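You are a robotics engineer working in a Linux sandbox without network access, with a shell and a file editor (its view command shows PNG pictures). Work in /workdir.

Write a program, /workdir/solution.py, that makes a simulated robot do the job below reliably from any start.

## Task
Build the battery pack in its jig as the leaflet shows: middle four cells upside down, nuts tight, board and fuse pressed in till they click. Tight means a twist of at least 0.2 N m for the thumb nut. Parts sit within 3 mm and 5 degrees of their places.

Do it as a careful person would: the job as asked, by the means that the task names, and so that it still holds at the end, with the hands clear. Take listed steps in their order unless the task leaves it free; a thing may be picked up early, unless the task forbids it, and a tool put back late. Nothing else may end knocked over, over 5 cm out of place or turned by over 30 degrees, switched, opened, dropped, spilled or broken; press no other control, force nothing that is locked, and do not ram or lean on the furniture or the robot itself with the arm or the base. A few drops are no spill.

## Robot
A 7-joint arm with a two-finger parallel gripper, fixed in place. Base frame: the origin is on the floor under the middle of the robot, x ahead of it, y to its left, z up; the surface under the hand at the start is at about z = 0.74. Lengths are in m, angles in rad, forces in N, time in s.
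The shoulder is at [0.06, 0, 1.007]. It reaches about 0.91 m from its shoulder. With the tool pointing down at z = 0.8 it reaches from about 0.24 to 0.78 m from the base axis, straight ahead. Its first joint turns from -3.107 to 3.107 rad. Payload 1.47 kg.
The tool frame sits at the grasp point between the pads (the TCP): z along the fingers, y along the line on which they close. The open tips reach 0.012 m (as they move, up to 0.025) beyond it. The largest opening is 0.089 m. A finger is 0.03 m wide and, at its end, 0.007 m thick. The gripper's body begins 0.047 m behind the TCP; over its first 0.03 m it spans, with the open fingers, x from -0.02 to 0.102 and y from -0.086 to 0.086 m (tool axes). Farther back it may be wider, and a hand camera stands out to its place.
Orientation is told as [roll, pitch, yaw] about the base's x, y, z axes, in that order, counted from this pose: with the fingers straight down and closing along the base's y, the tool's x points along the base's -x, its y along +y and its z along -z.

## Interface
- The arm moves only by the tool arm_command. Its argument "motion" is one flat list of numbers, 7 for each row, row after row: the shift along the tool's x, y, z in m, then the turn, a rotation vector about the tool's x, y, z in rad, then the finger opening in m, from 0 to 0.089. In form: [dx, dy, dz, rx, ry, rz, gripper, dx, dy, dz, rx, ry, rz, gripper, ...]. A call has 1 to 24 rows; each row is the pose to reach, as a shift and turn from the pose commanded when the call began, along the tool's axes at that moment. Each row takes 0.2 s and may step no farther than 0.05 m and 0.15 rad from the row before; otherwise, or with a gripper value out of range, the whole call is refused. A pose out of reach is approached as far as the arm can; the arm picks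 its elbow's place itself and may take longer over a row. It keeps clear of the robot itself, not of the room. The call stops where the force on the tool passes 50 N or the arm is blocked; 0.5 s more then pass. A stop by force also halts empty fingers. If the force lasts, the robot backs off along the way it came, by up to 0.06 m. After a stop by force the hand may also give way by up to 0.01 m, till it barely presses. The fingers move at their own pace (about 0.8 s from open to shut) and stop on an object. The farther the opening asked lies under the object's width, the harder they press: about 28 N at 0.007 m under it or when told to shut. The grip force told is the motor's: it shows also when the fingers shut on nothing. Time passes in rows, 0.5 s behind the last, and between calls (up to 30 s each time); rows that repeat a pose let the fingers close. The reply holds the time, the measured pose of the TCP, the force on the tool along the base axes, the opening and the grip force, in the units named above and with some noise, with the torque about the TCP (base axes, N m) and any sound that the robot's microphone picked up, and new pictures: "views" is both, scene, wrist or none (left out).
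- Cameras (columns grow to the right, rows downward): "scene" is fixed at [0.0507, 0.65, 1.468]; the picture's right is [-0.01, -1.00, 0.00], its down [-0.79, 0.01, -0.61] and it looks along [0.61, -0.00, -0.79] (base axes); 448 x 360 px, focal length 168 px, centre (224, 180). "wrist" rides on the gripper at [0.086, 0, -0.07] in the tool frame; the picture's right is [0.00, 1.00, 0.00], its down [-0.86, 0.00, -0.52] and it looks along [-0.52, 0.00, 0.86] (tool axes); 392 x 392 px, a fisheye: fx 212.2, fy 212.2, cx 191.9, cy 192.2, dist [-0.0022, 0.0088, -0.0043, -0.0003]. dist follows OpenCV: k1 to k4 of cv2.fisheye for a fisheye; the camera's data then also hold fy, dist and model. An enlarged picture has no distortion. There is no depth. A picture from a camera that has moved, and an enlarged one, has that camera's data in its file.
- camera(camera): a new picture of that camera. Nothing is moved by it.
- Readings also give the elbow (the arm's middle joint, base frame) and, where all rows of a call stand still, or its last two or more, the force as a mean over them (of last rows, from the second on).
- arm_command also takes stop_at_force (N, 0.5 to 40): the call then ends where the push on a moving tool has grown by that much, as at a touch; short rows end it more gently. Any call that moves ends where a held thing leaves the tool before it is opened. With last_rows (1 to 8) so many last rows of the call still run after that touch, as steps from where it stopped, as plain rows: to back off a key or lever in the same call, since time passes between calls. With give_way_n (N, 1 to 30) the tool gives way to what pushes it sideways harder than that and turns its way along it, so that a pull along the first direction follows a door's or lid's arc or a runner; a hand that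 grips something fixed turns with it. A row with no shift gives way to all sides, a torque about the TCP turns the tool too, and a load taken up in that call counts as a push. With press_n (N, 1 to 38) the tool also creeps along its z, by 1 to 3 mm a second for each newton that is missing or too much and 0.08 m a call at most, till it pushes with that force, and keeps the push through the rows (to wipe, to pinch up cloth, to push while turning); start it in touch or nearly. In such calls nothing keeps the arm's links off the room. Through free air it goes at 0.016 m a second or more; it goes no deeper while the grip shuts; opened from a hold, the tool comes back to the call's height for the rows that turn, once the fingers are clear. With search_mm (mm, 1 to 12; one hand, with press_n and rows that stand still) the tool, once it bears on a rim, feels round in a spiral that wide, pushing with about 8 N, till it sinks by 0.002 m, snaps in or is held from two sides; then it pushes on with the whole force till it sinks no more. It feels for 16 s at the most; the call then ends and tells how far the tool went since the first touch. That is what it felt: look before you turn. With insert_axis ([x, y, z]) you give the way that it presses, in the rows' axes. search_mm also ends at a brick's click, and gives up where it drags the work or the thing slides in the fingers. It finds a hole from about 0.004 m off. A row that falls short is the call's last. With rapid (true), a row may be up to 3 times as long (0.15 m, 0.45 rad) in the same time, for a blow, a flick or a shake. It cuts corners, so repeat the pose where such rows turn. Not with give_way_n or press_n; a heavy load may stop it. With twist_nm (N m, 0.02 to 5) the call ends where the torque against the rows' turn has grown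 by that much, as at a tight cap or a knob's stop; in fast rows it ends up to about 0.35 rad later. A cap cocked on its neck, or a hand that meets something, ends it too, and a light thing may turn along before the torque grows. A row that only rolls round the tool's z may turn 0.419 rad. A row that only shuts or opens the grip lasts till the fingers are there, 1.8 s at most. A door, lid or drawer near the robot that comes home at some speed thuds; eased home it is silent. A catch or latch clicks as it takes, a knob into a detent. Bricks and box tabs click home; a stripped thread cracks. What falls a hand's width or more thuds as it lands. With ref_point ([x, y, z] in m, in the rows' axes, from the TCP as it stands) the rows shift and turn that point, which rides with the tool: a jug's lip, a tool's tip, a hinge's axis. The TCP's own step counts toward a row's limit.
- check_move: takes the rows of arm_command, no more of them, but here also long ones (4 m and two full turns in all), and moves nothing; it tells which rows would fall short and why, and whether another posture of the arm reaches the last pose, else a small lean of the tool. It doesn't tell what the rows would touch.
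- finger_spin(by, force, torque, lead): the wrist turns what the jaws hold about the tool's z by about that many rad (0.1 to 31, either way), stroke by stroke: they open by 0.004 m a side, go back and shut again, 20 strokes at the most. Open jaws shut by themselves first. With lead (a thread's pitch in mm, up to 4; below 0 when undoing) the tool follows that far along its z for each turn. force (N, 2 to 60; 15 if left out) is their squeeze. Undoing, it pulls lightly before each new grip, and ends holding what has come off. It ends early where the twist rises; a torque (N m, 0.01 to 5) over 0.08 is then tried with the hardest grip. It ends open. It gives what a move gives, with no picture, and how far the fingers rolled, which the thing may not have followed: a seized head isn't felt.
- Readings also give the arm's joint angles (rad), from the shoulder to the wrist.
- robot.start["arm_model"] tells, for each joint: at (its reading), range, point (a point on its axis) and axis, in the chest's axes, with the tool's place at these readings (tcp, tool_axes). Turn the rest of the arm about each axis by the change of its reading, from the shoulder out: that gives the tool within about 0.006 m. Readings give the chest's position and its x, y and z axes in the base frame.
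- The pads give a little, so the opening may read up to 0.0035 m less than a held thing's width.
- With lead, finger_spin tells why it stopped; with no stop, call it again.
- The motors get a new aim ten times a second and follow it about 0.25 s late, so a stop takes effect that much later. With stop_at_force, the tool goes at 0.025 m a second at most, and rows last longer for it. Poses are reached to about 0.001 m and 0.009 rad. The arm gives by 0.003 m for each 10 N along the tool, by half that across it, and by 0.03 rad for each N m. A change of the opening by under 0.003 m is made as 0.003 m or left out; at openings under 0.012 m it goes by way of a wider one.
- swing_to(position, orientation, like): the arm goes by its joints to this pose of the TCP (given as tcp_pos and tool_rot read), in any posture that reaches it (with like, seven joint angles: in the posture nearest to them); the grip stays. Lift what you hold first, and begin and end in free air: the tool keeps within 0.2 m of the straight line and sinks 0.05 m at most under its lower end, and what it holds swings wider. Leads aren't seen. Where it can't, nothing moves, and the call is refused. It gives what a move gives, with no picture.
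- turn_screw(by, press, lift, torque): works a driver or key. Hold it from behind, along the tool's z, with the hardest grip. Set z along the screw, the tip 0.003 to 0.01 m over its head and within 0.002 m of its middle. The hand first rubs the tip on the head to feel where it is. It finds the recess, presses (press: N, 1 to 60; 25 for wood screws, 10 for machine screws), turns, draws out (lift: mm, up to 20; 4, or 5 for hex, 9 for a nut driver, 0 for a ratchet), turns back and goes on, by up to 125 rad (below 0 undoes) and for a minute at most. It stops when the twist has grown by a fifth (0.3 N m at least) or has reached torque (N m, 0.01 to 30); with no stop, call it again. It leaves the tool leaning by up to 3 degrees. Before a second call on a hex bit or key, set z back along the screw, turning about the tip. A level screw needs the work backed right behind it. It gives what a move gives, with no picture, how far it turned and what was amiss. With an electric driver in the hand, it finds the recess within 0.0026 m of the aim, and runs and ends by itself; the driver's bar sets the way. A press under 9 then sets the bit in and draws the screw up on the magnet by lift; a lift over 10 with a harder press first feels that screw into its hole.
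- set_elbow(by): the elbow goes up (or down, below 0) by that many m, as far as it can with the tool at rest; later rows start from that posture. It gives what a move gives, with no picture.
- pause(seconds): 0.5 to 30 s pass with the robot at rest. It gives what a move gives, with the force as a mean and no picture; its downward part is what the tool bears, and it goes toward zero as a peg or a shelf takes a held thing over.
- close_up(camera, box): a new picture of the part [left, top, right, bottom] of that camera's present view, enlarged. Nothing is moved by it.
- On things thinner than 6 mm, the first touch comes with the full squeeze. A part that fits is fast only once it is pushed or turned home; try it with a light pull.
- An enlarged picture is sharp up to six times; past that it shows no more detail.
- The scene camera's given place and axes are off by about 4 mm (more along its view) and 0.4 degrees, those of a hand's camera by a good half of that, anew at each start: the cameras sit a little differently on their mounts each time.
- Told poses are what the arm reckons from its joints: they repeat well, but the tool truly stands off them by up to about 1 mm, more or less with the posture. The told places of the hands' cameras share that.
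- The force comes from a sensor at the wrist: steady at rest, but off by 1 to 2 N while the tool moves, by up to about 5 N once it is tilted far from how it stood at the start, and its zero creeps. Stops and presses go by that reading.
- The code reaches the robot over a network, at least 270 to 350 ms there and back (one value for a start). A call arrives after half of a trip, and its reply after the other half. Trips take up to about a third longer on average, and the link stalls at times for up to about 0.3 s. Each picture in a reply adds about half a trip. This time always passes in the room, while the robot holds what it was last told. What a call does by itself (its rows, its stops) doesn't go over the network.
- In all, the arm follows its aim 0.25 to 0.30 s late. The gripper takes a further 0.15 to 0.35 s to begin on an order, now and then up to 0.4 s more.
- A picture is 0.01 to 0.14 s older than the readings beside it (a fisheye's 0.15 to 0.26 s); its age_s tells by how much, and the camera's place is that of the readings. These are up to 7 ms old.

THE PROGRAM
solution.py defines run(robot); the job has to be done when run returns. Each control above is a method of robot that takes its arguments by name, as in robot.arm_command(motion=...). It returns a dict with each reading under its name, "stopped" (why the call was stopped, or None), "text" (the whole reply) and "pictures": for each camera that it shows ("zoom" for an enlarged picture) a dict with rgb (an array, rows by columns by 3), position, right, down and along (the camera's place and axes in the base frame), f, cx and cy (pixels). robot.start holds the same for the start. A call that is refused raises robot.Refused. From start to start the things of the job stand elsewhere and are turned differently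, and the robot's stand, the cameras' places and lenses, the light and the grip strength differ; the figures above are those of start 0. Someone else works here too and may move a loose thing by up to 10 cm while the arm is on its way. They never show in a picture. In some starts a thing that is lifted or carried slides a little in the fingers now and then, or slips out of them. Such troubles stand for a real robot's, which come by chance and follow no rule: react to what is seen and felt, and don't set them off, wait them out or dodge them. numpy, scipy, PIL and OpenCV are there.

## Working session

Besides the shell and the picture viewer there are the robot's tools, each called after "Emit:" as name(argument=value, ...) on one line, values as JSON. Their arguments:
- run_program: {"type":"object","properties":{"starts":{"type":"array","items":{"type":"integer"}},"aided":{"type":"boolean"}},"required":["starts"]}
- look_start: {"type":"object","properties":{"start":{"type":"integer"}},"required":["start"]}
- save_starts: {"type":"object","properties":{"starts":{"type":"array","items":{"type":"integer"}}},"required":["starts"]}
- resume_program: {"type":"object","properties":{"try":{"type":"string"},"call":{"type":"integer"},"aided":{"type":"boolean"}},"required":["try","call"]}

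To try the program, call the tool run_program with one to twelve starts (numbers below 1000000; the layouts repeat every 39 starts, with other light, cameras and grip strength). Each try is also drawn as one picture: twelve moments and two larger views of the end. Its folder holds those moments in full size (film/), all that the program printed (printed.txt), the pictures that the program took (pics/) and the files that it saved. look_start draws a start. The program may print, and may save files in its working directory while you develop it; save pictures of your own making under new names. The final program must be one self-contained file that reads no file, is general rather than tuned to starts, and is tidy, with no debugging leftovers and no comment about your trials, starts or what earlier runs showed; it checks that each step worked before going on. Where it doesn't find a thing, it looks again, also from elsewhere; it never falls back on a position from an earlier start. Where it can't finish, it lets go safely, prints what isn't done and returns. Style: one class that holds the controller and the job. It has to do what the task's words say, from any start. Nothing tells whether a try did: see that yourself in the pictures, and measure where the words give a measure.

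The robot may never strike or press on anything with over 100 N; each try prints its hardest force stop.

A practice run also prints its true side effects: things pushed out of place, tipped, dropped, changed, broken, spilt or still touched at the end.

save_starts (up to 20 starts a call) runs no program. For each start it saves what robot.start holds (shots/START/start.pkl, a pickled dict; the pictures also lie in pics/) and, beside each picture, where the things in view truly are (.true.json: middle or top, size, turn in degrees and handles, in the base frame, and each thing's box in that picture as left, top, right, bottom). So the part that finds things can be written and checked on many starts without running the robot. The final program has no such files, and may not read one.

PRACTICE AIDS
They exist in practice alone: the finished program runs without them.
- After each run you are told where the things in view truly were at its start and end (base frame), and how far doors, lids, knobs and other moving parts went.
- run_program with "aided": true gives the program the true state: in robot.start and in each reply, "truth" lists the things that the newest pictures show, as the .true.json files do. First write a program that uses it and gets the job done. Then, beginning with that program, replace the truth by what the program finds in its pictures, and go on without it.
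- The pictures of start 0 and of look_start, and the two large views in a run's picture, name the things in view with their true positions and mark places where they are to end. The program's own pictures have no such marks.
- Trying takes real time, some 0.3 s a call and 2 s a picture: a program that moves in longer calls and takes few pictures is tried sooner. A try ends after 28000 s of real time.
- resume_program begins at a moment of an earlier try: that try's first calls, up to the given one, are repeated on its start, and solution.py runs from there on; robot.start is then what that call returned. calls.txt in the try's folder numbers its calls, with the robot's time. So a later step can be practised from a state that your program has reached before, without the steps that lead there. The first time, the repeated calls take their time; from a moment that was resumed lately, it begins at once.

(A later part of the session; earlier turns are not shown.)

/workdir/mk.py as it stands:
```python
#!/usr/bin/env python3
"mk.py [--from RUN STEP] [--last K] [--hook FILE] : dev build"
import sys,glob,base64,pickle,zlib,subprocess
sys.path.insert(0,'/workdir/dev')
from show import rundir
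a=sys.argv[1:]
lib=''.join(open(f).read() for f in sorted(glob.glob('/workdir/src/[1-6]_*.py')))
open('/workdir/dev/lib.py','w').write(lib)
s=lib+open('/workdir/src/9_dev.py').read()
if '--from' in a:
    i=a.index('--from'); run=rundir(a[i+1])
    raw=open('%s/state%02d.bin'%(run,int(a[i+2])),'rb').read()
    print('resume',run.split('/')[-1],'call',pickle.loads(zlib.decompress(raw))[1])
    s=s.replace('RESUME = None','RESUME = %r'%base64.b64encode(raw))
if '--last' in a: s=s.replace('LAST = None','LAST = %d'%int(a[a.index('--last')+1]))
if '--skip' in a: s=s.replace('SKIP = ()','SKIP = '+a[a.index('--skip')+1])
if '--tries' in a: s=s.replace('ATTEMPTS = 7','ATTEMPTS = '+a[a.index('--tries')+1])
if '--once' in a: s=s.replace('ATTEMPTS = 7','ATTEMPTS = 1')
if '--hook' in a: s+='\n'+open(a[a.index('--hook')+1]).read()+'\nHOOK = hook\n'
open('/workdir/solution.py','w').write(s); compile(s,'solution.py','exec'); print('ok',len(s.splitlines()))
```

```bash
cd /workdir && cat src/5_see.py
```

```text
    # ------------------------------------------------------------ looking

    def view_of(self, picture):
        """A view of a new picture. From here on the tool's place is reckoned from the camera's."""
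        self.rebias(self.bias + (camera_pose(picture) @ inv(self.mount) - self.tool)[:3, 3])
        view = make_view(picture, camera_pose(picture) @ self.mount_error)
        view.blockers = [(None, self.tool, hand_solids(self.gap))]
        view.blockers += [(thing, thing.pose, thing.part.solids) for thing in self.things]
        return view

    def close_up(self, points):
        """An enlarged view of the place of these points, taken once the arm has come to rest."""
        self.call("pause", seconds=0.5)
        pixels = project(make_view(self.lens, self.tool @ self.mount @ self.mount_error), points)
        size = len(self.lens["rgb"])
        half = np.clip(np.ptp(pixels, axis=0).max() / 2 + 10, size / 12, size / 2 - 30)
        middle = np.clip((pixels.min(0) + pixels.max(0)) / 2, half, size - half)
        reply = self.robot.close_up(camera="wrist", box=[int(v) for v in (*middle - half, *middle + half)])
        return self.view_of(reply["pictures"]["zoom"])

    def viewpoint(self, target, heading, tilt, distance):
        """The tool's pose at which the camera looks at a point from this far."""
        tool = tool_pose(0, 0, 0, heading, tilt)
        return pose(*(target - apply(tool @ self.mount, [0, 0, distance]))) @ tool

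    def viewpoints(self, target, distance):
        """The free poses from which the camera looks down at a point, the handiest first."""
        tools = [self.viewpoint(target, heading_of(self.aim) + turn, tilt, distance)
                 for tilt in (15, 0, 30, 45, 60) for turn in sorted(wrap(turns(12)), key=abs)]
        tools = [tool for tool in tools if self.reaches(tool) and self.is_clear([tool], 0.015)]
        if not tools:
            raise RuntimeError("a thing lies where it can't be looked at")
        return tools

    def covered(self, view):
        """The pixels that show the hand, its load or the fisheye's rim."""
        size = len(view.image)
        steps = np.arange(1.5, size, 4)
        pixels = np.stack(np.meshgrid(steps, steps), -1)
        near = [entry for entry in view.blockers if not entry[0] or entry[0] is self.held]
        mask = hidden(near, view.camera[:3, 3], apply(view.camera, 0.5 * rays(view, pixels)))
        mask |= norm(pixels - view.centre, axis=-1) > view.f[0]
        mask = cv2.resize(mask.astype(np.uint8), (size, size), interpolation=cv2.INTER_NEAREST)
        return cv2.dilate(mask, np.ones((7, 7), np.uint8)) > 0

    def look(self):
        """Takes a picture and brings the map up to date with it."""
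        view = self.view_of(self.robot.camera(camera="wrist")["pictures"]["wrist"])
        view.plan = plan_of(view, self.covered(view))
        seen = np.argwhere(view.plan[::2, ::2] == MAT) * 2 * MM - PLAN_REACH + view.camera[:2, 3]
        self.mat[self.on_map(seen)] = True
        view.blockers = [entry for entry in view.blockers if not entry[0] or not self.is_loose(entry[0])]
        for part in SOUGHT:
            if part is not JIG or not self.jig:
                self.update(view, part)
                view.blockers += [(thing, thing.pose, part.solids) for thing in self.loose(part)]
        return view

    def is_loose(self, thing):
        return not thing.in_pack and thing is not self.held

    def loose(self, part):
        return [thing for thing in self.things if thing.part.name == part.name and self.is_loose(thing)]

    def add(self, part, T, score=1.0):
        self.things.append(SimpleNamespace(part=part, pose=T, score=score, eyes=[], doubts=0, in_pack=False))
        return self.things[-1]

    def forget(self, thing):
        self.things = [other for other in self.things if other is not thing]

    def update(self, view, part):
        """Moves, adds and drops the map's things of one kind by what a view shows."""
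        found = []
        for score, T in candidates(view, part, TABLE + 0.018 * (part is LID), 0.45):
            T = self.grounded(view, part, T)
            anchors = apply(T, part.marks[0][0]) + [0, 0, 0.002]
            if (in_sight(view, anchors) & steep(view, anchors, 1.4)).mean() > 0.6 and not self.clashes(part, T):
                found.append((score, T))
        eye, size = view.camera[:3, 3], np.ptp(part.corners, axis=0)[:2].max()
        top = part.corners.mean(0) + [0, 0, 0.035 * (part is CELL)]
        for thing in self.loose(part):
            place = apply(thing.pose, top)
            level = [on_sight(view, T, top, place[2]) if thing.score > 1 else T for _, T in found]
            away = [norm(apply(T, top) - place) for T in level]
            if away and min(away) < max(0.012, 0.15 * size):
                score, T = found.pop(int(np.argmin(away)))
                thing.eyes = thing.eyes * int(min(away) < max(0.006, 0.05 * size)) + [eye]
                if score > part.sure and (score > thing.score or min(away) > 0.0035):
                    thing.part, thing.score = part, score
                    thing.pose = self.refined(view, thing, T)
            elif part not in FIXED and (self.in_plain_sight(view, thing) or self.clashes(part, thing.pose)):
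                self.forget(thing)
                self.trace_('gone', thing)  #DBG
        for score, T in found:
            if score > part.sure:
                thing = self.add(part, T, score)
                thing.pose, thing.eyes = self.refined(view, thing, T), [eye]
                self.trace_('new', thing)  #DBG
        for thing in sorted(self.loose(part), key=lambda thing: (thing.doubts, -thing.score))[1:]:
            if part in FIXED or (part in SINGLE and thing.score < 0.9):
                self.forget(thing)
        for lid in self.loose(LID) if part is LID else ():
            rest = (self.loose(REST) or [self.add(REST, lid.pose)])[0]
            rest.pose = lid.pose if apart(rest.pose, lid.pose) < 0.015 else rest.pose

    def clashes(self, part, T):
        """Whether a part at this pose would stand inside a big thing that stays put, or is a piece of another.

        A leaflet that turns its back on the robot is the table's edge.
        """
        if part is LEAFLET:
            return apply(inv(T), self.arm.points[0])[1] > 0
        if part in FIXED or part is LID:
            return False
        if part is TUMBLED and any(norm(apply(thing.pose, points)[:, :2] - T[:2, 3], axis=1).min() < 0.023
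                                   for thing in self.things for points, colours in thing.part.marks[:1]
                                   if colours & (RED | ORANGE) and thing.part is not TUMBLED):
            return True
        points = apply(T, part.skin)
        inside = [distance_to(solid, apply(inv(thing.pose), points)) < 0 for thing in self.things
                  if thing.part in FIXED and (thing.part, part) != (TRAY, CELL) for solid in thing.part.solids]
        return np.any(inside, 0).mean() > 0.15

    def refined(self, view, thing, T):
        return fit([view], thing, T, ON_SURFACE, 0.005)[0] if len(thing.part.skin) > 100 else T

    def in_plain_sight(self, view, thing):
        points = apply(thing.pose, np.vstack([points for points, _ in thing.part.marks]))
        shown = on_plan(view, points[:, 0] + 1j * points[:, 1], points[:, 2]) > 0
        return (in_sight(view, points + [0, 0, 0.002], thing) & steep(view, points, 1.0) & shown).mean() > 0.95

    def grounded(self, view, part, T):
        """A pose at a thing's usual height, moved along the line of sight onto what it lies on."""
        mark = part.marks[0][0].mean(0)
        if part is LID and any(distance_to(REST.solids[0], apply(inv(rest.pose), [T[:3, 3]])) > 0.015
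                               for rest in self.loose(REST)):
            return on_sight(view, T, mark, TABLE + mark[2])
        if part in FIXED or part is LID:
            return T
        for carrier in [thing for kind in CARRIERS + (TRAY, REST) if kind is not part for thing in self.loose(kind)]:
            middle, half, _ = carrier.part.solids[0]
            lift = 0.004 if (carrier.part, part) == (TRAY, CELL) else carrier.pose[2, 3] + middle[2] + half[2] - TABLE
            on_top = on_sight(view, T, mark, apply(T, mark)[2] + lift)
            if (np.abs(apply(inv(carrier.pose) @ on_top, mark) - middle)[:2] < half[:2]).all():
                return on_top
        return T

    def measure(self, thing):
        """Measures a loose thing in a close-up. Tells whether it is what the map takes it for."""
        part, T = thing.part, thing.pose
        view, guesses = self.close_up(apply(T, part.corners)), [T]
        if part is SHORT_STRIP:
            guesses.append(T @ CROSSWISE)
        if part is LYING_CELL:
            guesses = [way @ pose(z=along) for way, along in product((T, T @ UPSIDE_DOWN), (0, 0.01, -0.01))]
            bands = [shows(view, apply(guess, BAND), DARK) for guess in guesses]
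            guesses = [guess for guess, band in zip(guesses, bands) if band > max(bands) - 0.3]
        if part is CELL:
            guesses += [on_sight(view, T, [0, 0, 0.07], TABLE + 0.07 + height) for height in (0, 0.004, 0.022)]
        if part is LID:
            guesses = [on_sight(view, T, point, TABLE + height)
                       for point, height in product(grid((0, -112, 112), [0], [0]), (0.018, 0))]
        if part.name == NUT.name:
            guesses = nut_guesses(view, T)
        T, share = max((best_fit(view, thing, guesses, ON_SURFACE, reach) for reach in (0.003, 0.007)),
                       key=lambda result: result[1])
        if share < 0.7:
            tilted, more = fit([view], thing, T, ANYHOW)
            T, share = (tilted, more) if more > share + 0.15 else (T, share)
        self.debug('measure', view, thing, T, share)  #DBG
        if share > 0.5:
            thing.pose, thing.score = T, 2.0
            if part.name == NUT.name:
                thing.part = min((NUT, NUT_ON_EDGE, NUT_ON_HEAD), key=lambda way: abs(way.rest[2, 2] - T[2, 2]))
        return share > 0.5

    def views_round(self, point, distance, take_view):
        """Takes views of a point from three sides, as far apart as they can be with the point in sight."""
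        others = [(thing, thing.pose, thing.part.solids) for thing in self.things
                  if away_from(thing, point[None]) > 0.003]
        tools, views = self.viewpoints(point, distance), []
        tools = [tool for tool in tools if not hidden(others, (tool @ self.mount)[:3, 3], point[None])[0]] or tools
        self.opening = OPEN
        for _ in range(3):
            away = [min((apart(tool @ self.mount, view.camera) for view in views), default=0) for tool in tools]
            self.travel(tools[np.argmax(away)])
            views.append(take_view())
        return views

    def is_missing(self, part):
        """Whether fewer of a part than the pack takes are on the map for certain."""
        names = [part.name] + [CELL.name] * (part is LYING_CELL) + [TUMBLED.name] * (part is FUSE)
        count = sum(thing.part.name in names and is_certain(thing) for thing in self.things)
        return count < {LYING_CELL.name: len(POCKETS), NUT.name: len(STUDS)}.get(part.name, 1)

    def find_perched(self, part, near):
        """Looks round a point for a part that has come to lie on or against something; gives it if there is one."""
        views, middle = self.views_round(np.r_[near[:2], TABLE + 0.04], 0.26, self.look), part.corners.mean(0)
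        if not self.is_missing(part):
            return None
        if part is LYING_CELL:
            return self.find_stray_cell(views, near)
        fits = [fit(views, SimpleNamespace(part=part), T, PERCHED, 0.005) for T in perches(views, part, near)]
        self.dump(views, part, near, fits)  #DBG
        for T, share in sorted(fits, key=lambda result: -result[1]):
            if share > 0.65 and apply(T - part.rest, middle)[2] > TABLE + 0.006 and not self.clashes(part, T):
                return self.replace(self.loose(part), part, T)
        return None

    def find_stray_cell(self, views, near):
        """A cell, at any slope, that these views of a point show and that isn't on the map, if there is one."""
        middle, guesses = CELL.corners.mean(0), stray_cells(views, near)
        if guesses:
            views = views + self.views_round(apply(guesses[0], middle), 0.22, self.look)
        fits = fit_cells(views, stray_cells(views, near) + perches(views, LYING_CELL, near))
        self.dump(views, LYING_CELL, near, fits)  #DBG
        for T, share in sorted(fits, key=lambda result: -result[1]):
            free = all(away_from(thing, apply(T, [middle])) > 0 for thing in self.things if is_certain(thing))
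            if share > 0.52 and free and stray_teal(views, apply(T, grid([0], [0], range(14, 63, 6)))).mean() > 0:
                T = T @ pose(yaw=np.arctan2(-T[2, 1], -T[2, 0]))
                return self.replace(self.loose(CELL) + self.loose(LYING_CELL), CELL if T[2, 2] > 0.9 else LYING_CELL, T)
        return None

    def replace(self, things, part, T):
        """Puts a part on the map instead of those of these things that are about where it is."""
        for thing in things:
            if norm(apply(T - thing.pose, part.corners.mean(0))) < 0.023:
                self.forget(thing)
        return self.add(part, T, 2.0)

    def measure_tumbled(self, fuse):
        """Looks at a fuse from three sides and notes it as tumbled. Gives its body's axes; None if it is none."""
        middle = apply(fuse.pose, fuse.part.corners.mean(0))
        views = self.views_round(middle, 0.19, lambda: self.close_up(middle + grid((-25, 25), (-25, 25), [0])))
        T, miss = min((fit_block(views, FUSE_BODY, colours, middle) for colours in (ORANGE, ORANGE | YELLOW)),
                      key=lambda result: result[1])
        print('   tumbled', self.robot.n, T[:3].round(3).tolist(), miss)  #DBG
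        if miss > MM:
            fuse.doubts += 1
            return None
        self.things = [thing for thing in self.things if thing.part not in (FUSE, TUMBLED)] + [fuse]
        fuse.part, fuse.pose = TUMBLED, pose(*T[:3, 3])
        return T[:3, :3].T

    def check_hold(self, view=None):
        """Looks at the held thing and corrects where it is taken to sit in the fingers."""
        view = view or self.close_up(apply(self.held.pose, self.held.part.corners))
        pinch = self.tool @ pose(z=tip_of(self.gap) - 0.006)
        slacks = ([0.0005, 0.0003, 0.0005, 0.003, 0.006, 0.004], [0.003, 0.0005, 0.004, 0.03, 0.1, 0.01])
        part, held = self.held.part, self.held.pose
        T, share = fit([view], self.held, held, slacks[0], 0.002, pinch)
        guesses = [raised(pinch @ pitch(turn) @ inv(pinch) @ held, -slide)
                   for slide, turn in product((0, 0.005), (0, 8, -8))]
        if part.symmetry:
            guesses += [held @ pose(along) for along in np.arange(part.corners[0, 0], part.corners[-1, 0], 0.006)]
        if share < 0.65:
            slipped, more = max((fit([view], self.held, guess, slacks[1], 0.004, pinch) for guess in guesses),
                                key=lambda result: result[1])
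            T, share = (slipped, more) if more > share + 0.15 else (T, share)
        self.debug('hold', view, self.held, T, share, pinch)  #DBG
        self.held.pose, self.grasp = T, SimpleNamespace(tool=inv(T) @ self.tool, width=self.grasp.width)
        return share > (0.5 if part.symmetry else 0.35)

    def find_socket(self, seat):
        """Measures the held fuse and its socket in one close-up. Gives the fuse's seat as it shows there."""
        view = self.close_up(np.vstack([apply(self.held.pose, FUSE.corners), apply(seat, SOCKET.corners)]))
        if not self.check_hold(view):
            raise RuntimeError("the fuse doesn't sit in the fingers as it should")
        view.blockers = [entry for entry in view.blockers if not entry[0] or entry[0] is self.held]
        socket, guesses = SimpleNamespace(part=SOCKET, pose=seat), [raised(seat, way * MM) for way in (0, 0.8, -0.8)]
        T, share = best_fit(view, socket, guesses, [0.0008] * 3 + [0.001, 0.001, 0.003], 0.0012)
        self.debug('socket', view, socket, T, share, seat)  #DBG
        return T if share > 0.6 else seat

    def sits(self, thing, target):
        """Measures a thing in the pack in a close-up. Tells whether it is at its place."""
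        view = self.close_up(apply(target, thing.part.corners))
        T, share = fit([view], thing, target, IN_PLACE, 0.002)
        best = max(share + 0.2, 0.6)
        for slack, reach in ((LEANING, 0.004), (ANYHOW, 0.006)):
            if share < 0.55:
                askew, more = fit([view], thing, target, slack, reach)
                T, share = (askew, more) if more > best else (T, share)
        T = T if share >= 0.55 else target
        self.debug('sits', view, thing, T, share)  #DBG
        thing.pose, thing.score, way, turn = T, share, 0.0027, 4.5
        if thing.part in (CELL, LYING_CELL):
            top, way, turn = T if T[2, 2] > 0 else T @ UPSIDE_DOWN, 0.004, 6
            if (shows(view, apply(top, circle(6.8, 70, 16)), RED) > 0.25) != (T[2, 2] > 0):
                return False
        return (share > SEEN and norm(apply(T - target, thing.part.corners.mean(0))) < way
                and angle_between(T, target) < np.radians(turn))

    def sits_as_seen_from_above(self, thing, target):
        self.travel(self.viewpoints(apply(target, thing.part.corners.mean(0)), 0.22)[0])
        return self.sits(thing, target)

    def is_seated(self, thing, target):
        return self.sits(thing, target) or self.sits_as_seen_from_above(thing, target)

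    def survey(self, wide=False):
        """Looks over the table from a fan of places; wide, also from others, near and far."""
        out = self.jig.pose[:2, 3] - self.arm.points[0, :2]
        fan = [(turn, 0.52, 1.02, 20) for turn in (40, 20, 0, -20, -40)]
        if wide:
            fan = [(turn, radius, 0.98, tilt) for radius, tilt, turns_ in (
                (0.56, 20, range(-60, 61, 20)), (0.34, 0, range(70, -71, -28))) for turn in turns_]
        if wrap(self.joints[0] - np.arctan2(out[1], out[0])) < 0:
            fan.reverse()
        for turn, radius, height, tilt in fan:
            self.look_from(np.arctan2(out[1], out[0]) + np.radians(turn), radius, height, tilt)

    def look_from(self, azimuth, radius, height, tilt):
        """Looks outwards and down from a place that is told from the shoulder, if the hand gets there."""
        place = self.arm.points[0, :2] + radius * np.array([np.cos(azimuth), np.sin(azimuth)])
        tool = tool_pose(*place, height, azimuth, tilt)
        if self.reaches(tool) and self.is_clear([tool], 0.025):
            with suppress(RuntimeError):
                self.travel(tool)
            self.look()

    def find_jig(self):
        """Looks for the jig, first where the mat shows, then farther and farther round."""
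        self.look()
        shoulder, searched = self.arm.points[0, :2], False
        for turn, radius in zip((0, -20, 20, 0, -15, 15, -45, 45, -80, 80), [0.44] * 3 + [0.55] * 3 + [0.44] * 4):
            known = [thing.pose[:2, 3] for thing in self.loose(JIG)] or np.argwhere(self.mat) * MAP_STEP - MAP_REACH
            out = (np.mean(known, 0) if len(known) else self.tool[:2, 3]) - shoulder
            azimuth = np.arctan2(out[1], out[0]) + np.radians(turn if searched or not self.loose(JIG) else 0)
            searched = bool(self.loose(JIG))
            self.look_from(azimuth, radius, 1.05, 26)
            if self.loose(JIG) and self.loose(LEAFLET):
                return
        if not self.loose(JIG):
            raise RuntimeError("the jig isn't to be seen")

    def calibrate(self):
        """Measures the jig from several sides, and with it how the camera sits on its mount."""
        jig = self.loose(JIG)[0]
        middle, views, mounts = apply(jig.pose, [0, 0, 0.03]), [], []
        out = middle[:2] - self.arm.points[0, :2]
        self.mount_error = np.eye(4)
        for turn, tilt in ((-2.7, 0), (-1.6, 0), (0, 30), (0, -12), (1.6, 0), (2.7, 0)):
            tool = self.viewpoint(middle, np.arctan2(out[1], out[0]) + turn, tilt, 0.25)
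            if self.reaches(tool) and self.is_clear([tool], 0.02):
                self.travel(tool)
                views.append(self.close_up(apply(jig.pose, grid((-112, 112), (-28, 28), [26]))))
                mounts.append(untwist(inv(pose(*-self.bias) @ self.tool @ self.mount) @ views[-1].camera))
        T, error, share = fit_mount(views, jig)
        for view in views[2:3]: self.debug('jig', view, jig, T, share)  #DBG
        if len(views) < 3 or share < 0.6:
            raise RuntimeError("the jig couldn't be measured")
        self.things = [thing for thing in self.things if thing.part in FIXED and thing.part is not REST]
        self.mount = self.mount @ twist(np.mean(mounts, 0))
        self.jig, self.mount_error, jig.pose, jig.in_pack = jig, error, T, True
```

```bash
cd /workdir && awk 'length>120 {print FILENAME": "FNR": "length}' src/[1-6]_*.py | head; ./mk.py
```

```text
src/6_job.py: 133: 121
src/6_job.py: 399: 168
src/6_job.py: 403: 163
ok 2412
```

Emit:
run_program(starts=[24,63,102,141,5,6,66,165,68,21,27,10], aided=true)

```text
start 24: the program ran to its end; ended at 1639 s after 739 calls; force stops 0; side effects: none; picture: runs/060_start24/film.png
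truly, at the start (base frame, m): round cell middle [0.11, 0.615, 0.779], turned -124.0 degrees; round cell middle [0.135, 0.581, 0.779], turned -77.0 degrees; round cell middle [0.16, 0.547, 0.779], turned -30.0 degrees; round cell middle [0.185, 0.514, 0.779], turned -123.0 degrees; round cell middle [0.144, 0.64, 0.779], turned -76.0 degrees; round cell middle [0.169, 0.606, 0.779], turned -29.0 degrees; round cell middle [0.194, 0.572, 0.779], turned -122.0 degrees; round cell middle [0.219, 0.539, 0.779], turned -75.0 degrees; round cell middle [0.178, 0.665, 0.779], turned -28.0 degrees; round cell middle [0.203, 0.631, 0.779], turned -121.0 degrees; round cell middle [0.228, 0.597, 0.779], turned -74.0 degrees; round cell middle [0.228, 0.421, 0.775], turned -68.0 degrees; upper cell holder middle [0.486, 0.06, 0.747], turned 129.0 degrees; long copper strip middle [0.296, 0.273, 0.75], turned -55.0 degrees; short copper strip middle [0.35, 0.163, 0.75], turned 109.0 degrees; clamp lid middle [0.557, 0.17, 0.76], turned -45.0 degrees
truly, at the end (base frame, m): upper cell holder middle [0.396, 0.383, 0.819], turned -45.0 degrees; long copper strip middle [0.377, 0.4, 0.834], turned 135.0 degrees; short copper strip middle [0.432, 0.347, 0.834], turned -45.0 degrees; clamp lid middle [0.397, 0.382, 0.829], turned -45.0 degrees; thumb nut middle [0.328, 0.45, 0.839], turned 22.0 degrees; thumb nut middle [0.464, 0.315, 0.839], turned 18.0 degrees; fused circuit board middle [0.405, 0.373, 0.841], turned -45.0 degrees; flat fuse middle [0.417, 0.362, 0.849], turned -45.0 degrees; lower cell holder middle [0.396, 0.383, 0.794], turned -45.0 degrees; leaflet middle [0.544, 0.599, 0.873], turned -58.0 degrees; lid rest middle [0.578, 0.149, 0.749], turned -45.0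 degrees; twelve-well cell stand middle [0.182, 0.589, 0.751], turned -54.0 degrees
[257] cell 7: the lying cell slipped out of the fingers
[402] cell 12: the cell slipped out of the fingers
[474] upper cell holder: there is no room to take the fuse
[737] == end call 737 t 1638.2 cpu 100

start 63: the program ran to its end; ended at 1685 s after 723 calls; force stops 0; side effects: none; picture: runs/060_start63/film.png
truly, at the start (base frame, m): round cell middle [0.11, 0.615, 0.779], turned -124.0 degrees; round cell middle [0.135, 0.581, 0.779], turned -77.0 degrees; round cell middle [0.16, 0.547, 0.779], turned -30.0 degrees; round cell middle [0.185, 0.514, 0.779], turned -123.0 degrees; round cell middle [0.144, 0.64, 0.779], turned -76.0 degrees; round cell middle [0.169, 0.606, 0.779], turned -29.0 degrees; round cell middle [0.194, 0.572, 0.779], turned -122.0 degrees; round cell middle [0.219, 0.539, 0.779], turned -75.0 degrees; round cell middle [0.178, 0.665, 0.779], turned -28.0 degrees; round cell middle [0.203, 0.631, 0.779], turned -121.0 degrees; round cell middle [0.228, 0.597, 0.779], turned -74.0 degrees; round cell middle [0.228, 0.421, 0.775], turned -68.0 degrees; upper cell holder middle [0.486, 0.06, 0.747], turned 129.0 degrees; long copper strip middle [0.296, 0.273, 0.75], turned -55.0 degrees; short copper strip middle [0.35, 0.163, 0.75], turned 109.0 degrees; clamp lid middle [0.557, 0.17, 0.76], turned -45.0 degrees
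truly, at the end (base frame, m): upper cell holder middle [0.397, 0.382, 0.819], turned -45.0 degrees; long copper strip middle [0.379, 0.4, 0.834], turned 135.0 degrees; short copper strip middle [0.432, 0.345, 0.834], turned 135.0 degrees; clamp lid middle [0.397, 0.382, 0.829], turned -45.0 degrees; thumb nut middle [0.329, 0.45, 0.839], turned 24.0 degrees; thumb nut middle [0.464, 0.314, 0.839], turned 162.0 degrees; fused circuit board middle [0.406, 0.373, 0.841], turned -45.0 degrees; flat fuse middle [0.417, 0.361, 0.849], turned -45.0 degrees; lower cell holder middle [0.397, 0.382, 0.794], turned -45.0 degrees; leaflet middle [0.544, 0.599, 0.873], turned -58.0 degrees; lid rest middle [0.578, 0.149, 0.749], turned -45.0 degrees; twelve-well cell stand middle [0.182, 0.589, 0.751], turned -54.0 degrees
[416] upper cell holder: there is no room to take the fuse
[567] second nut: the fingers didn't close on the thumb nut
[721] == end call 721 t 1683.6 cpu 94

start 102: the program ran to its end; ended at 1826 s after 852 calls; force stops 0; side effects: none; picture: runs/060_start102/film.png
truly, at the start (base frame, m): round cell middle [0.11, 0.615, 0.779], turned -124.0 degrees; round cell middle [0.135, 0.581, 0.779], turned -77.0 degrees; round cell middle [0.16, 0.547, 0.779], turned -30.0 degrees; round cell middle [0.185, 0.514, 0.779], turned -123.0 degrees; round cell middle [0.144, 0.64, 0.779], turned -76.0 degrees; round cell middle [0.169, 0.606, 0.779], turned -29.0 degrees; round cell middle [0.194, 0.572, 0.779], turned -122.0 degrees; round cell middle [0.219, 0.539, 0.779], turned -75.0 degrees; round cell middle [0.178, 0.665, 0.779], turned -28.0 degrees; round cell middle [0.203, 0.631, 0.779], turned -121.0 degrees; round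 cell middle [0.228, 0.597, 0.779], turned -74.0 degrees; round cell middle [0.228, 0.421, 0.775], turned -68.0 degrees; upper cell holder middle [0.486, 0.06, 0.747], turned 129.0 degrees; long copper strip middle [0.296, 0.273, 0.75], turned -55.0 degrees; short copper strip middle [0.35, 0.163, 0.75], turned 109.0 degrees; clamp lid middle [0.557, 0.17, 0.76], turned -45.0 degrees
truly, at the end (base frame, m): upper cell holder middle [0.396, 0.382, 0.819], turned -45.0 degrees; long copper strip middle [0.378, 0.4, 0.834], turned 135.0 degrees; short copper strip middle [0.432, 0.346, 0.834], turned 135.0 degrees; clamp lid middle [0.397, 0.382, 0.829], turned -45.0 degrees; thumb nut middle [0.328, 0.45, 0.839], turned 24.0 degrees; thumb nut middle [0.464, 0.314, 0.839], turned -50.0 degrees; fused circuit board middle [0.405, 0.374, 0.841], turned -45.0 degrees; flat fuse middle [0.416, 0.362, 0.849], turned 135.0 degrees; lower cell holder middle [0.396, 0.382, 0.794], turned -45.0 degrees; leaflet middle [0.544, 0.599, 0.873], turned -58.0 degrees; lid rest middle [0.578, 0.149, 0.749], turned -45.0 degrees; twelve-well cell stand middle [0.182, 0.589, 0.751], turned -54.0 degrees
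[297] cell 6: the lying cell doesn't go in
[547] upper cell holder: there is no room to take the fuse
[852] == end call 852 t 1825.7 cpu 101

start 141: the program ran to its end; ended at 1102 s after 592 calls; force stops 1, the hardest at 60 N; side effects: cp base tipped; cp base was pushed out of place; picture: runs/060_start141/film.png
truly, at the start (base frame, m): round cell middle [0.11, 0.615, 0.779], turned -124.0 degrees; round cell middle [0.135, 0.581, 0.779], turned -77.0 degrees; round cell middle [0.16, 0.547, 0.779], turned -30.0 degrees; round cell middle [0.185, 0.514, 0.779], turned -123.0 degrees; round cell middle [0.144, 0.64, 0.779], turned -76.0 degrees; round cell middle [0.169, 0.606, 0.779], turned -29.0 degrees; round cell middle [0.194, 0.572, 0.779], turned -122.0 degrees; round cell middle [0.219, 0.539, 0.779], turned -75.0 degrees; round cell middle [0.178, 0.665, 0.779], turned -28.0 degrees; round cell middle [0.203, 0.631, 0.779], turned -121.0 degrees; round cell middle [0.228, 0.597, 0.779], turned -74.0 degrees; round cell middle [0.228, 0.421, 0.775], turned -68.0 degrees; upper cell holder middle [0.486, 0.06, 0.747], turned 129.0 degrees; long copper strip middle [0.296, 0.273, 0.75], turned -55.0 degrees; short copper strip middle [0.35, 0.163, 0.75], turned 109.0 degrees; clamp lid middle [0.557, 0.17, 0.76], turned -45.0 degrees
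truly, at the end (base frame, m): round cell middle [0.402, 0.301, 0.764], turned 13.0 degrees; round cell middle [0.361, 0.292, 0.782], turned -55.0 degrees; round cell middle [0.351, 0.354, 0.764], turned -19.0 degrees; round cell middle [0.303, 0.344, 0.782], turned -44.0 degrees; round cell middle [0.378, 0.273, 0.783], turned -57.0 degrees; round cell middle [0.365, 0.334, 0.763], turned -41.0 degrees; round cell middle [0.346, 0.35, 0.788], turned 139.0 degrees; round cell middle [0.311, 0.386, 0.765], turned -27.0 degrees; round cell middle [0.381, 0.315, 0.762], turned -50.0 degrees; round cell middle [0.347, 0.312, 0.783], turned -62.0 degrees; round cell middle [0.333, 0.371, 0.764], turned -40.0 degrees; round cell middle [0.306, 0.381, 0.789], turned -67.0 degrees; upper cell holder middle [0.323, 0.312, 0.77], turned -55.0 degrees; long copper strip middle [0.33, 0.322, 0.75], turned -55.0 degrees; short copper strip middle [0.35, 0.163, 0.75], turned 109.0 degrees; clamp lid middle [0.557, 0.17, 0.76], turned -45.0 degrees
[447] upper cell holder: there is no room to take the fuse
[488] long strip: the fingers didn't close on the long copper strip
[513] long strip: the fingers didn't get down to the long copper strip
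[525] long strip: the long copper strip isn't where it was
[537] long strip: the long copper strip isn't where it was
[549] long strip: the long copper strip isn't where it was
[568] long strip: the arm didn't get where it should: stopped in row 2: the held thing left the tool; the commanded pose is now the measured one
[582] long strip: the long copper strip doesn't look like one from near by
[591] == end call 591 t 1101.0 cpu 109

start 5: the program ran to its end; ended at 1513 s after 670 calls; force stops 0; side effects: none; picture: runs/060_start5/film.png
truly, at the start (base frame, m): round cell middle [0.078, 0.565, 0.779], turned -94.0 degrees; round cell middle [0.116, 0.548, 0.779], turned -47.0 degrees; round cell middle [0.154, 0.531, 0.779], turned 0.0 degrees; round cell middle [0.193, 0.513, 0.779], turned -93.0 degrees; round cell middle [0.095, 0.604, 0.779], turned -46.0 degrees; round cell middle [0.133, 0.586, 0.779], turned 1.0 degrees; round cell middle [0.171, 0.569, 0.779], turned -92.0 degrees; round cell middle [0.21, 0.552, 0.779], turned -45.0 degrees; round cell middle [0.112, 0.642, 0.779], turned 2.0 degrees; round cell middle [0.15, 0.625, 0.779], turned -91.0 degrees; round cell middle [0.189, 0.607, 0.779], turned -44.0 degrees; round cell middle [0.227, 0.59, 0.779], turned 3.0 degrees; upper cell holder middle [0.481, 0.03, 0.747], turned -46.0 degrees; long copper strip middle [0.255, 0.303, 0.75], turned 75.0 degrees; short copper strip middle [0.362, 0.267, 0.75], turned 152.0 degrees; clamp lid middle [0.586, 0.104, 0.76], turned -41.0 degrees
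truly, at the end (base frame, m): upper cell holder middle [0.396, 0.382, 0.819], turned -45.0 degrees; long copper strip middle [0.379, 0.4, 0.834], turned -45.0 degrees; short copper strip middle [0.432, 0.346, 0.834], turned -45.0 degrees; clamp lid middle [0.397, 0.382, 0.829], turned -45.0 degrees; thumb nut middle [0.464, 0.314, 0.839], turned -95.0 degrees; thumb nut middle [0.329, 0.45, 0.839], turned 111.0 degrees; fused circuit board middle [0.406, 0.373, 0.841], turned -45.0 degrees; flat fuse middle [0.417, 0.361, 0.849], turned -46.0 degrees; lower cell holder middle [0.396, 0.382, 0.794], turned -45.0 degrees; leaflet middle [0.622, 0.57, 0.873], turned -47.0 degrees; lid rest middle [0.609, 0.084, 0.749], turned -41.0 degrees; twelve-well cell stand middle [0.152, 0.578, 0.751], turned -24.0 degrees
[668] == end call 668 t 1512.6 cpu 57

start 6: the program ran to its end; ended at 3839 s after 1995 calls; force stops 0; side effects: none; picture: runs/060_start6/film.png
truly, at the start (base frame, m): round cell middle [0.119, 0.524, 0.779], turned -106.0 degrees; round cell middle [0.153, 0.499, 0.779], turned -59.0 degrees; round cell middle [0.187, 0.475, 0.779], turned -12.0 degrees; round cell middle [0.299, 0.297, 0.775], turned -50.0 degrees; round cell middle [0.144, 0.558, 0.779], turned -58.0 degrees; round cell middle [0.178, 0.533, 0.779], turned -11.0 degrees; round cell middle [0.212, 0.509, 0.779], turned -104.0 degrees; round cell middle [0.246, 0.484, 0.779], turned -57.0 degrees; round cell middle [0.169, 0.592, 0.779], turned -10.0 degrees; round cell middle [0.203, 0.567, 0.779], turned -103.0 degrees; round cell middle [0.237, 0.543, 0.779], turned -56.0 degrees; round cell middle [0.336, 0.476, 0.775], turned -104.0 degrees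; upper cell holder middle [0.602, -0.046, 0.747], turned -49.0 degrees; long copper strip middle [0.507, 0.379, 0.75], turned 130.0 degrees; short copper strip middle [0.381, 0.169, 0.75], turned -12.0 degrees; clamp lid middle [0.588, 0.116, 0.76], turned -57.0 degrees
truly, at the end (base frame, m): round cell middle [0.484, 0.311, 0.789], turned -101.0 degrees; round cell middle [0.432, 0.364, 0.789], turned -11.0 degrees; round cell middle [0.396, 0.4, 0.789], turned -136.0 degrees; round cell middle [0.449, 0.347, 0.789], turned -49.0 degrees; round cell middle [0.414, 0.382, 0.789], turned -55.0 degrees; round cell middle [0.467, 0.329, 0.789], turned 14.0 degrees; upper cell holder middle [0.432, 0.346, 0.819], turned -45.0 degrees; long copper strip middle [0.413, 0.365, 0.834], turned -46.0 degrees; short copper strip middle [0.467, 0.311, 0.834], turned -46.0 degrees; clamp lid middle [0.431, 0.347, 0.829], turned -45.0 degrees; thumb nut middle [0.499, 0.279, 0.839], turned -155.0 degrees; thumb nut middle [0.364, 0.415, 0.839], turned 50.0 degrees; fused circuit board middle [0.44, 0.338, 0.841], turned -45.0 degrees; flat fuse middle [0.532, 0.404, 0.749], turned -119.0 degrees; lower cell holder middle [0.431, 0.347, 0.794], turned -45.0 degrees; leaflet middle [0.581, 0.604, 0.873], turned -30.0 degrees
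[852] fuse: the fuse doesn't come to lie flat
[1042] fuse: the fuse doesn't come to lie flat
[1231] fuse: the fuse doesn't come to lie flat
[1421] fuse: the fuse doesn't come to lie flat
[1612] fuse: the fuse doesn't come to lie flat
[1802] fuse: the fuse doesn't come to lie flat
[1992] fuse: the fuse doesn't come to lie flat
[1995] == end call 1995 t 3838.5 cpu 150

start 66: the program ran to its end; ended at 1602 s after 707 calls; force stops 0; side effects: none; picture: runs/060_start66/film.png
truly, at the start (base frame, m): round cell middle [0.104, 0.627, 0.779], turned -119.0 degrees; round cell middle [0.132, 0.595, 0.779], turned -72.0 degrees; round cell middle [0.159, 0.563, 0.779], turned -25.0 degrees; round cell middle [0.186, 0.531, 0.779], turned -118.0 degrees; round cell middle [0.136, 0.654, 0.779], turned -71.0 degrees; round cell middle [0.164, 0.623, 0.779], turned -24.0 degrees; round cell middle [0.191, 0.591, 0.779], turned -117.0 degrees; round cell middle [0.218, 0.559, 0.779], turned -70.0 degrees; round cell middle [0.168, 0.682, 0.779], turned -23.0 degrees; round cell middle [0.196, 0.65, 0.779], turned -116.0 degrees; round cell middle [0.223, 0.618, 0.779], turned -69.0 degrees; round cell middle [0.25, 0.586, 0.779], turned -22.0 degrees; upper cell holder middle [0.482, 0.116, 0.747], turned -46.0 degrees; long copper strip middle [0.333, 0.333, 0.75], turned 157.0 degrees; short copper strip middle [0.404, 0.56, 0.75], turned 177.0 degrees; clamp lid middle [0.545, 0.208, 0.76], turned -38.0 degrees
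truly, at the end (base frame, m): long copper strip middle [0.379, 0.47, 0.834], turned -45.0 degrees; short copper strip middle [0.433, 0.416, 0.834], turned 135.0 degrees; clamp lid middle [0.396, 0.452, 0.829], turned -45.0 degrees; thumb nut middle [0.464, 0.385, 0.839], turned -82.0 degrees; thumb nut middle [0.329, 0.521, 0.839], turned 36.0 degrees; fused circuit board middle [0.405, 0.444, 0.841], turned -45.0 degrees; flat fuse middle [0.417, 0.433, 0.849], turned -46.0 degrees; lower cell holder middle [0.396, 0.453, 0.794], turned -45.0 degrees; leaflet middle [0.629, 0.591, 0.873], turned -47.0 degrees; lid rest middle [0.568, 0.19, 0.749], turned -38.0 degrees; twelve-well cell stand middle [0.177, 0.607, 0.751], turned -49.0 degrees
[705] == end call 705 t 1601.7 cpu 61

start 165: the program ran to its end; ended at 1557 s after 655 calls; force stops 0; side effects: none; picture: runs/060_start165/film.png
truly, at the start (base frame, m): round cell middle [0.141, 0.523, 0.779], turned -58.0 degrees; round cell middle [0.175, 0.499, 0.779], turned -11.0 degrees; round cell middle [0.209, 0.475, 0.779], turned -104.0 degrees; round cell middle [0.13, 0.582, 0.779], turned -57.0 degrees; round cell middle [0.165, 0.558, 0.779], turned -10.0 degrees; round cell middle [0.199, 0.534, 0.779], turned -103.0 degrees; round cell middle [0.244, 0.388, 0.775], turned 128.0 degrees; round cell middle [0.396, 0.698, 0.775], turned 174.0 degrees; round cell middle [0.189, 0.592, 0.779], turned -102.0 degrees; round cell middle [0.223, 0.568, 0.779], turned -55.0 degrees; round cell middle [0.258, 0.544, 0.779], turned -8.0 degrees; upper cell holder middle [0.5, 0.07, 0.747], turned -62.0 degrees; long copper strip middle [0.37, 0.261, 0.75], turned -32.0 degrees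; short copper strip middle [0.526, 0.393, 0.75], turned -113.0 degrees; clamp lid middle [0.636, 0.091, 0.76], turned -50.0 degrees; thumb nut middle [0.143, 0.419, 0.747], turned -42.0 degrees
truly, at the end (base frame, m): upper cell holder middle [0.432, 0.346, 0.819], turned -45.0 degrees; long copper strip middle [0.414, 0.365, 0.834], turned 135.0 degrees; short copper strip middle [0.468, 0.31, 0.834], turned -45.0 degrees; clamp lid middle [0.432, 0.347, 0.829], turned -45.0 degrees; thumb nut middle [0.5, 0.279, 0.839], turned -112.0 degrees; thumb nut middle [0.364, 0.414, 0.839], turned 12.0 degrees; fused circuit board middle [0.441, 0.338, 0.841], turned -46.0 degrees; flat fuse middle [0.452, 0.326, 0.849], turned -46.0 degrees; lower cell holder middle [0.432, 0.347, 0.794], turned -45.0 degrees; leaflet middle [0.688, 0.474, 0.873], turned -42.0 degrees; lid rest middle [0.655, 0.068, 0.749], turned -50.0 degrees; twelve-well cell stand middle [0.182, 0.546, 0.751], turned -35.0 degrees
[653] == end call 653 t 1556.2 cpu 65

start 68: the program ran to its end; ended at 1498 s after 652 calls; force stops 0; side effects: none; picture: runs/060_start68/film.png
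truly, at the start (base frame, m): round cell middle [0.084, 0.578, 0.779], turned -103.0 degrees; round cell middle [0.119, 0.556, 0.779], turned -56.0 degrees; round cell middle [0.154, 0.533, 0.779], turned -9.0 degrees; round cell middle [0.19, 0.51, 0.779], turned -102.0 degrees; round cell middle [0.106, 0.614, 0.779], turned -55.0 degrees; round cell middle [0.142, 0.591, 0.779], turned -8.0 degrees; round cell middle [0.177, 0.569, 0.779], turned -101.0 degrees; round cell middle [0.212, 0.546, 0.779], turned -54.0 degrees; round cell middle [0.318, 0.764, 0.775], turned -113.0 degrees; round cell middle [0.164, 0.627, 0.779], turned -100.0 degrees; round cell middle [0.2, 0.604, 0.779], turned -53.0 degrees; round cell middle [0.235, 0.581, 0.779], turned -6.0 degrees; upper cell holder middle [0.468, 0.092, 0.747], turned -50.0 degrees; long copper strip middle [0.248, 0.427, 0.75], turned -41.0 degrees; short copper strip middle [0.223, 0.331, 0.75], turned 117.0 degrees; clamp lid middle [0.501, 0.197, 0.76], turned -48.0 degrees
truly, at the end (base frame, m): upper cell holder middle [0.36, 0.418, 0.819], turned -45.0 degrees; long copper strip middle [0.343, 0.435, 0.834], turned 135.0 degrees; short copper strip middle [0.396, 0.382, 0.834], turned 136.0 degrees; clamp lid middle [0.361, 0.417, 0.829], turned -45.0 degrees; thumb nut middle [0.293, 0.485, 0.839], turned 31.0 degrees; thumb nut middle [0.428, 0.349, 0.839], turned -139.0 degrees; fused circuit board middle [0.37, 0.408, 0.841], turned -45.0 degrees; flat fuse middle [0.381, 0.396, 0.849], turned -45.0 degrees; lower cell holder middle [0.361, 0.417, 0.794], turned -45.0 degrees; leaflet middle [0.54, 0.577, 0.873], turned -45.0 degrees; lid rest middle [0.521, 0.175, 0.749], turned -48.0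 degrees; twelve-well cell stand middle [0.159, 0.58, 0.751], turned -33.0 degrees
[650] == end call 650 t 1497.6 cpu 66

start 21: the program ran to its end; ended at 1551 s after 706 calls; force stops 0; side effects: none; picture: runs/060_start21/film.png
truly, at the start (base frame, m): round cell middle [0.212, 0.57, 0.779], turned -112.0 degrees; round cell middle [0.243, 0.541, 0.779], turned -65.0 degrees; round cell middle [0.274, 0.513, 0.779], turned -18.0 degrees; round cell middle [0.305, 0.485, 0.779], turned -111.0 degrees; round cell middle [0.24, 0.601, 0.779], turned -64.0 degrees; round cell middle [0.271, 0.572, 0.779], turned -17.0 degrees; round cell middle [0.302, 0.544, 0.779], turned -110.0 degrees; round cell middle [0.333, 0.516, 0.779], turned -63.0 degrees; round cell middle [0.499, 0.662, 0.775], turned -118.0 degrees; round cell middle [0.299, 0.604, 0.779], turned -109.0 degrees; round cell middle [0.33, 0.575, 0.779], turned -62.0 degrees; round cell middle [0.361, 0.547, 0.779], turned -15.0 degrees; upper cell holder middle [0.64, 0.045, 0.747], turned -48.0 degrees; long copper strip middle [0.449, 0.325, 0.75], turned -136.0 degrees; short copper strip middle [0.552, 0.194, 0.75], turned 120.0 degrees; clamp lid middle [0.737, 0.106, 0.76], turned -45.0 degrees
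truly, at the end (base frame, m): upper cell holder middle [0.538, 0.382, 0.819], turned -45.0 degrees; long copper strip middle [0.519, 0.4, 0.834], turned 135.0 degrees; short copper strip middle [0.574, 0.346, 0.834], turned 135.0 degrees; clamp lid middle [0.539, 0.381, 0.829], turned -45.0 degrees; thumb nut middle [0.605, 0.314, 0.839], turned -82.0 degrees; thumb nut middle [0.47, 0.45, 0.839], turned 142.0 degrees; fused circuit board middle [0.547, 0.373, 0.841], turned -45.0 degrees; flat fuse middle [0.559, 0.361, 0.849], turned -45.0 degrees; lower cell holder middle [0.538, 0.382, 0.794], turned -45.0 degrees; leaflet middle [0.766, 0.559, 0.873], turned -45.0 degrees; twelve-well cell stand middle [0.287, 0.558, 0.751], turned -42.0 degrees
[494] first nut: the fingers didn't get down to the thumb nut
[548] second nut: the fingers didn't get down to the thumb nut
[704] == end call 704 t 1550.8 cpu 97

start 27: the program ran to its end; ended at 1618 s after 742 calls; force stops 0; side effects: none; picture: runs/060_start27/film.png
truly, at the start (base frame, m): round cell middle [0.104, 0.627, 0.779], turned -119.0 degrees; round cell middle [0.132, 0.595, 0.779], turned -72.0 degrees; round cell middle [0.159, 0.563, 0.779], turned -25.0 degrees; round cell middle [0.186, 0.531, 0.779], turned -118.0 degrees; round cell middle [0.136, 0.654, 0.779], turned -71.0 degrees; round cell middle [0.164, 0.623, 0.779], turned -24.0 degrees; round cell middle [0.191, 0.591, 0.779], turned -117.0 degrees; round cell middle [0.218, 0.559, 0.779], turned -70.0 degrees; round cell middle [0.168, 0.682, 0.779], turned -23.0 degrees; round cell middle [0.196, 0.65, 0.779], turned -116.0 degrees; round cell middle [0.223, 0.618, 0.779], turned -69.0 degrees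; round cell middle [0.25, 0.586, 0.779], turned -22.0 degrees; upper cell holder middle [0.482, 0.116, 0.747], turned -46.0 degrees; long copper strip middle [0.333, 0.333, 0.75], turned 157.0 degrees; short copper strip middle [0.404, 0.56, 0.75], turned 177.0 degrees; clamp lid middle [0.545, 0.208, 0.76], turned -38.0 degrees
truly, at the end (base frame, m): upper cell holder middle [0.396, 0.452, 0.819], turned -45.0 degrees; long copper strip middle [0.377, 0.471, 0.834], turned -45.0 degrees; short copper strip middle [0.432, 0.417, 0.834], turned 135.0 degrees; clamp lid middle [0.396, 0.453, 0.829], turned -45.0 degrees; thumb nut middle [0.465, 0.385, 0.839], turned 146.0 degrees; thumb nut middle [0.329, 0.52, 0.839], turned 9.0 degrees; fused circuit board middle [0.405, 0.444, 0.841], turned -45.0 degrees; flat fuse middle [0.416, 0.433, 0.849], turned -45.0 degrees; lower cell holder middle [0.397, 0.453, 0.794], turned -45.0 degrees; leaflet middle [0.629, 0.591, 0.873], turned -47.0 degrees; twelve-well cell stand middle [0.177, 0.607, 0.751], turned -49.0 degrees
[577] second nut: the thumb nut slipped out of the fingers
[740] == end call 740 t 1617.5 cpu 64

start 10: the program ran to its end; ended at 1533 s after 685 calls; force stops 0; side effects: none; picture: runs/060_start10/film.png
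truly, at the start (base frame, m): round cell middle [0.204, 0.604, 0.779], turned -107.0 degrees; round cell middle [0.237, 0.579, 0.779], turned -60.0 degrees; round cell middle [0.271, 0.553, 0.779], turned -13.0 degrees; round cell middle [0.304, 0.528, 0.779], turned -106.0 degrees; round cell middle [0.229, 0.637, 0.779], turned -59.0 degrees; round cell middle [0.263, 0.612, 0.779], turned -12.0 degrees; round cell middle [0.296, 0.587, 0.779], turned -105.0 degrees; round cell middle [0.33, 0.561, 0.779], turned -58.0 degrees; round cell middle [0.393, 0.712, 0.775], turned 92.0 degrees; round cell middle [0.288, 0.645, 0.779], turned -104.0 degrees; round cell middle [0.322, 0.62, 0.779], turned -57.0 degrees; round cell middle [0.395, 0.537, 0.775], turned 14.0 degrees; upper cell holder middle [0.565, 0.17, 0.747], turned -44.0 degrees; long copper strip middle [0.379, 0.363, 0.75], turned -51.0 degrees; short copper strip middle [0.505, 0.554, 0.75], turned -79.0 degrees; clamp lid middle [0.696, 0.189, 0.76], turned -46.0 degrees
truly, at the end (base frame, m): upper cell holder middle [0.502, 0.417, 0.819], turned -45.0 degrees; long copper strip middle [0.484, 0.436, 0.834], turned 135.0 degrees; short copper strip middle [0.538, 0.381, 0.834], turned -45.0 degrees; clamp lid middle [0.503, 0.417, 0.829], turned -45.0 degrees; thumb nut middle [0.435, 0.485, 0.839], turned 9.0 degrees; thumb nut middle [0.57, 0.349, 0.839], turned -110.0 degrees; fused circuit board middle [0.512, 0.408, 0.841], turned -45.0 degrees; flat fuse middle [0.523, 0.397, 0.85], turned -45.0 degrees; lower cell holder middle [0.502, 0.417, 0.794], turned -45.0 degrees; leaflet middle [0.74, 0.577, 0.873], turned -51.0 degrees; lid rest middle [0.717, 0.167, 0.749], turned -46.0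 degrees; twelve-well cell stand middle [0.28, 0.599, 0.751], turned -37.0 degrees
[685] == end call 685 t 1532.5 cpu 71
```

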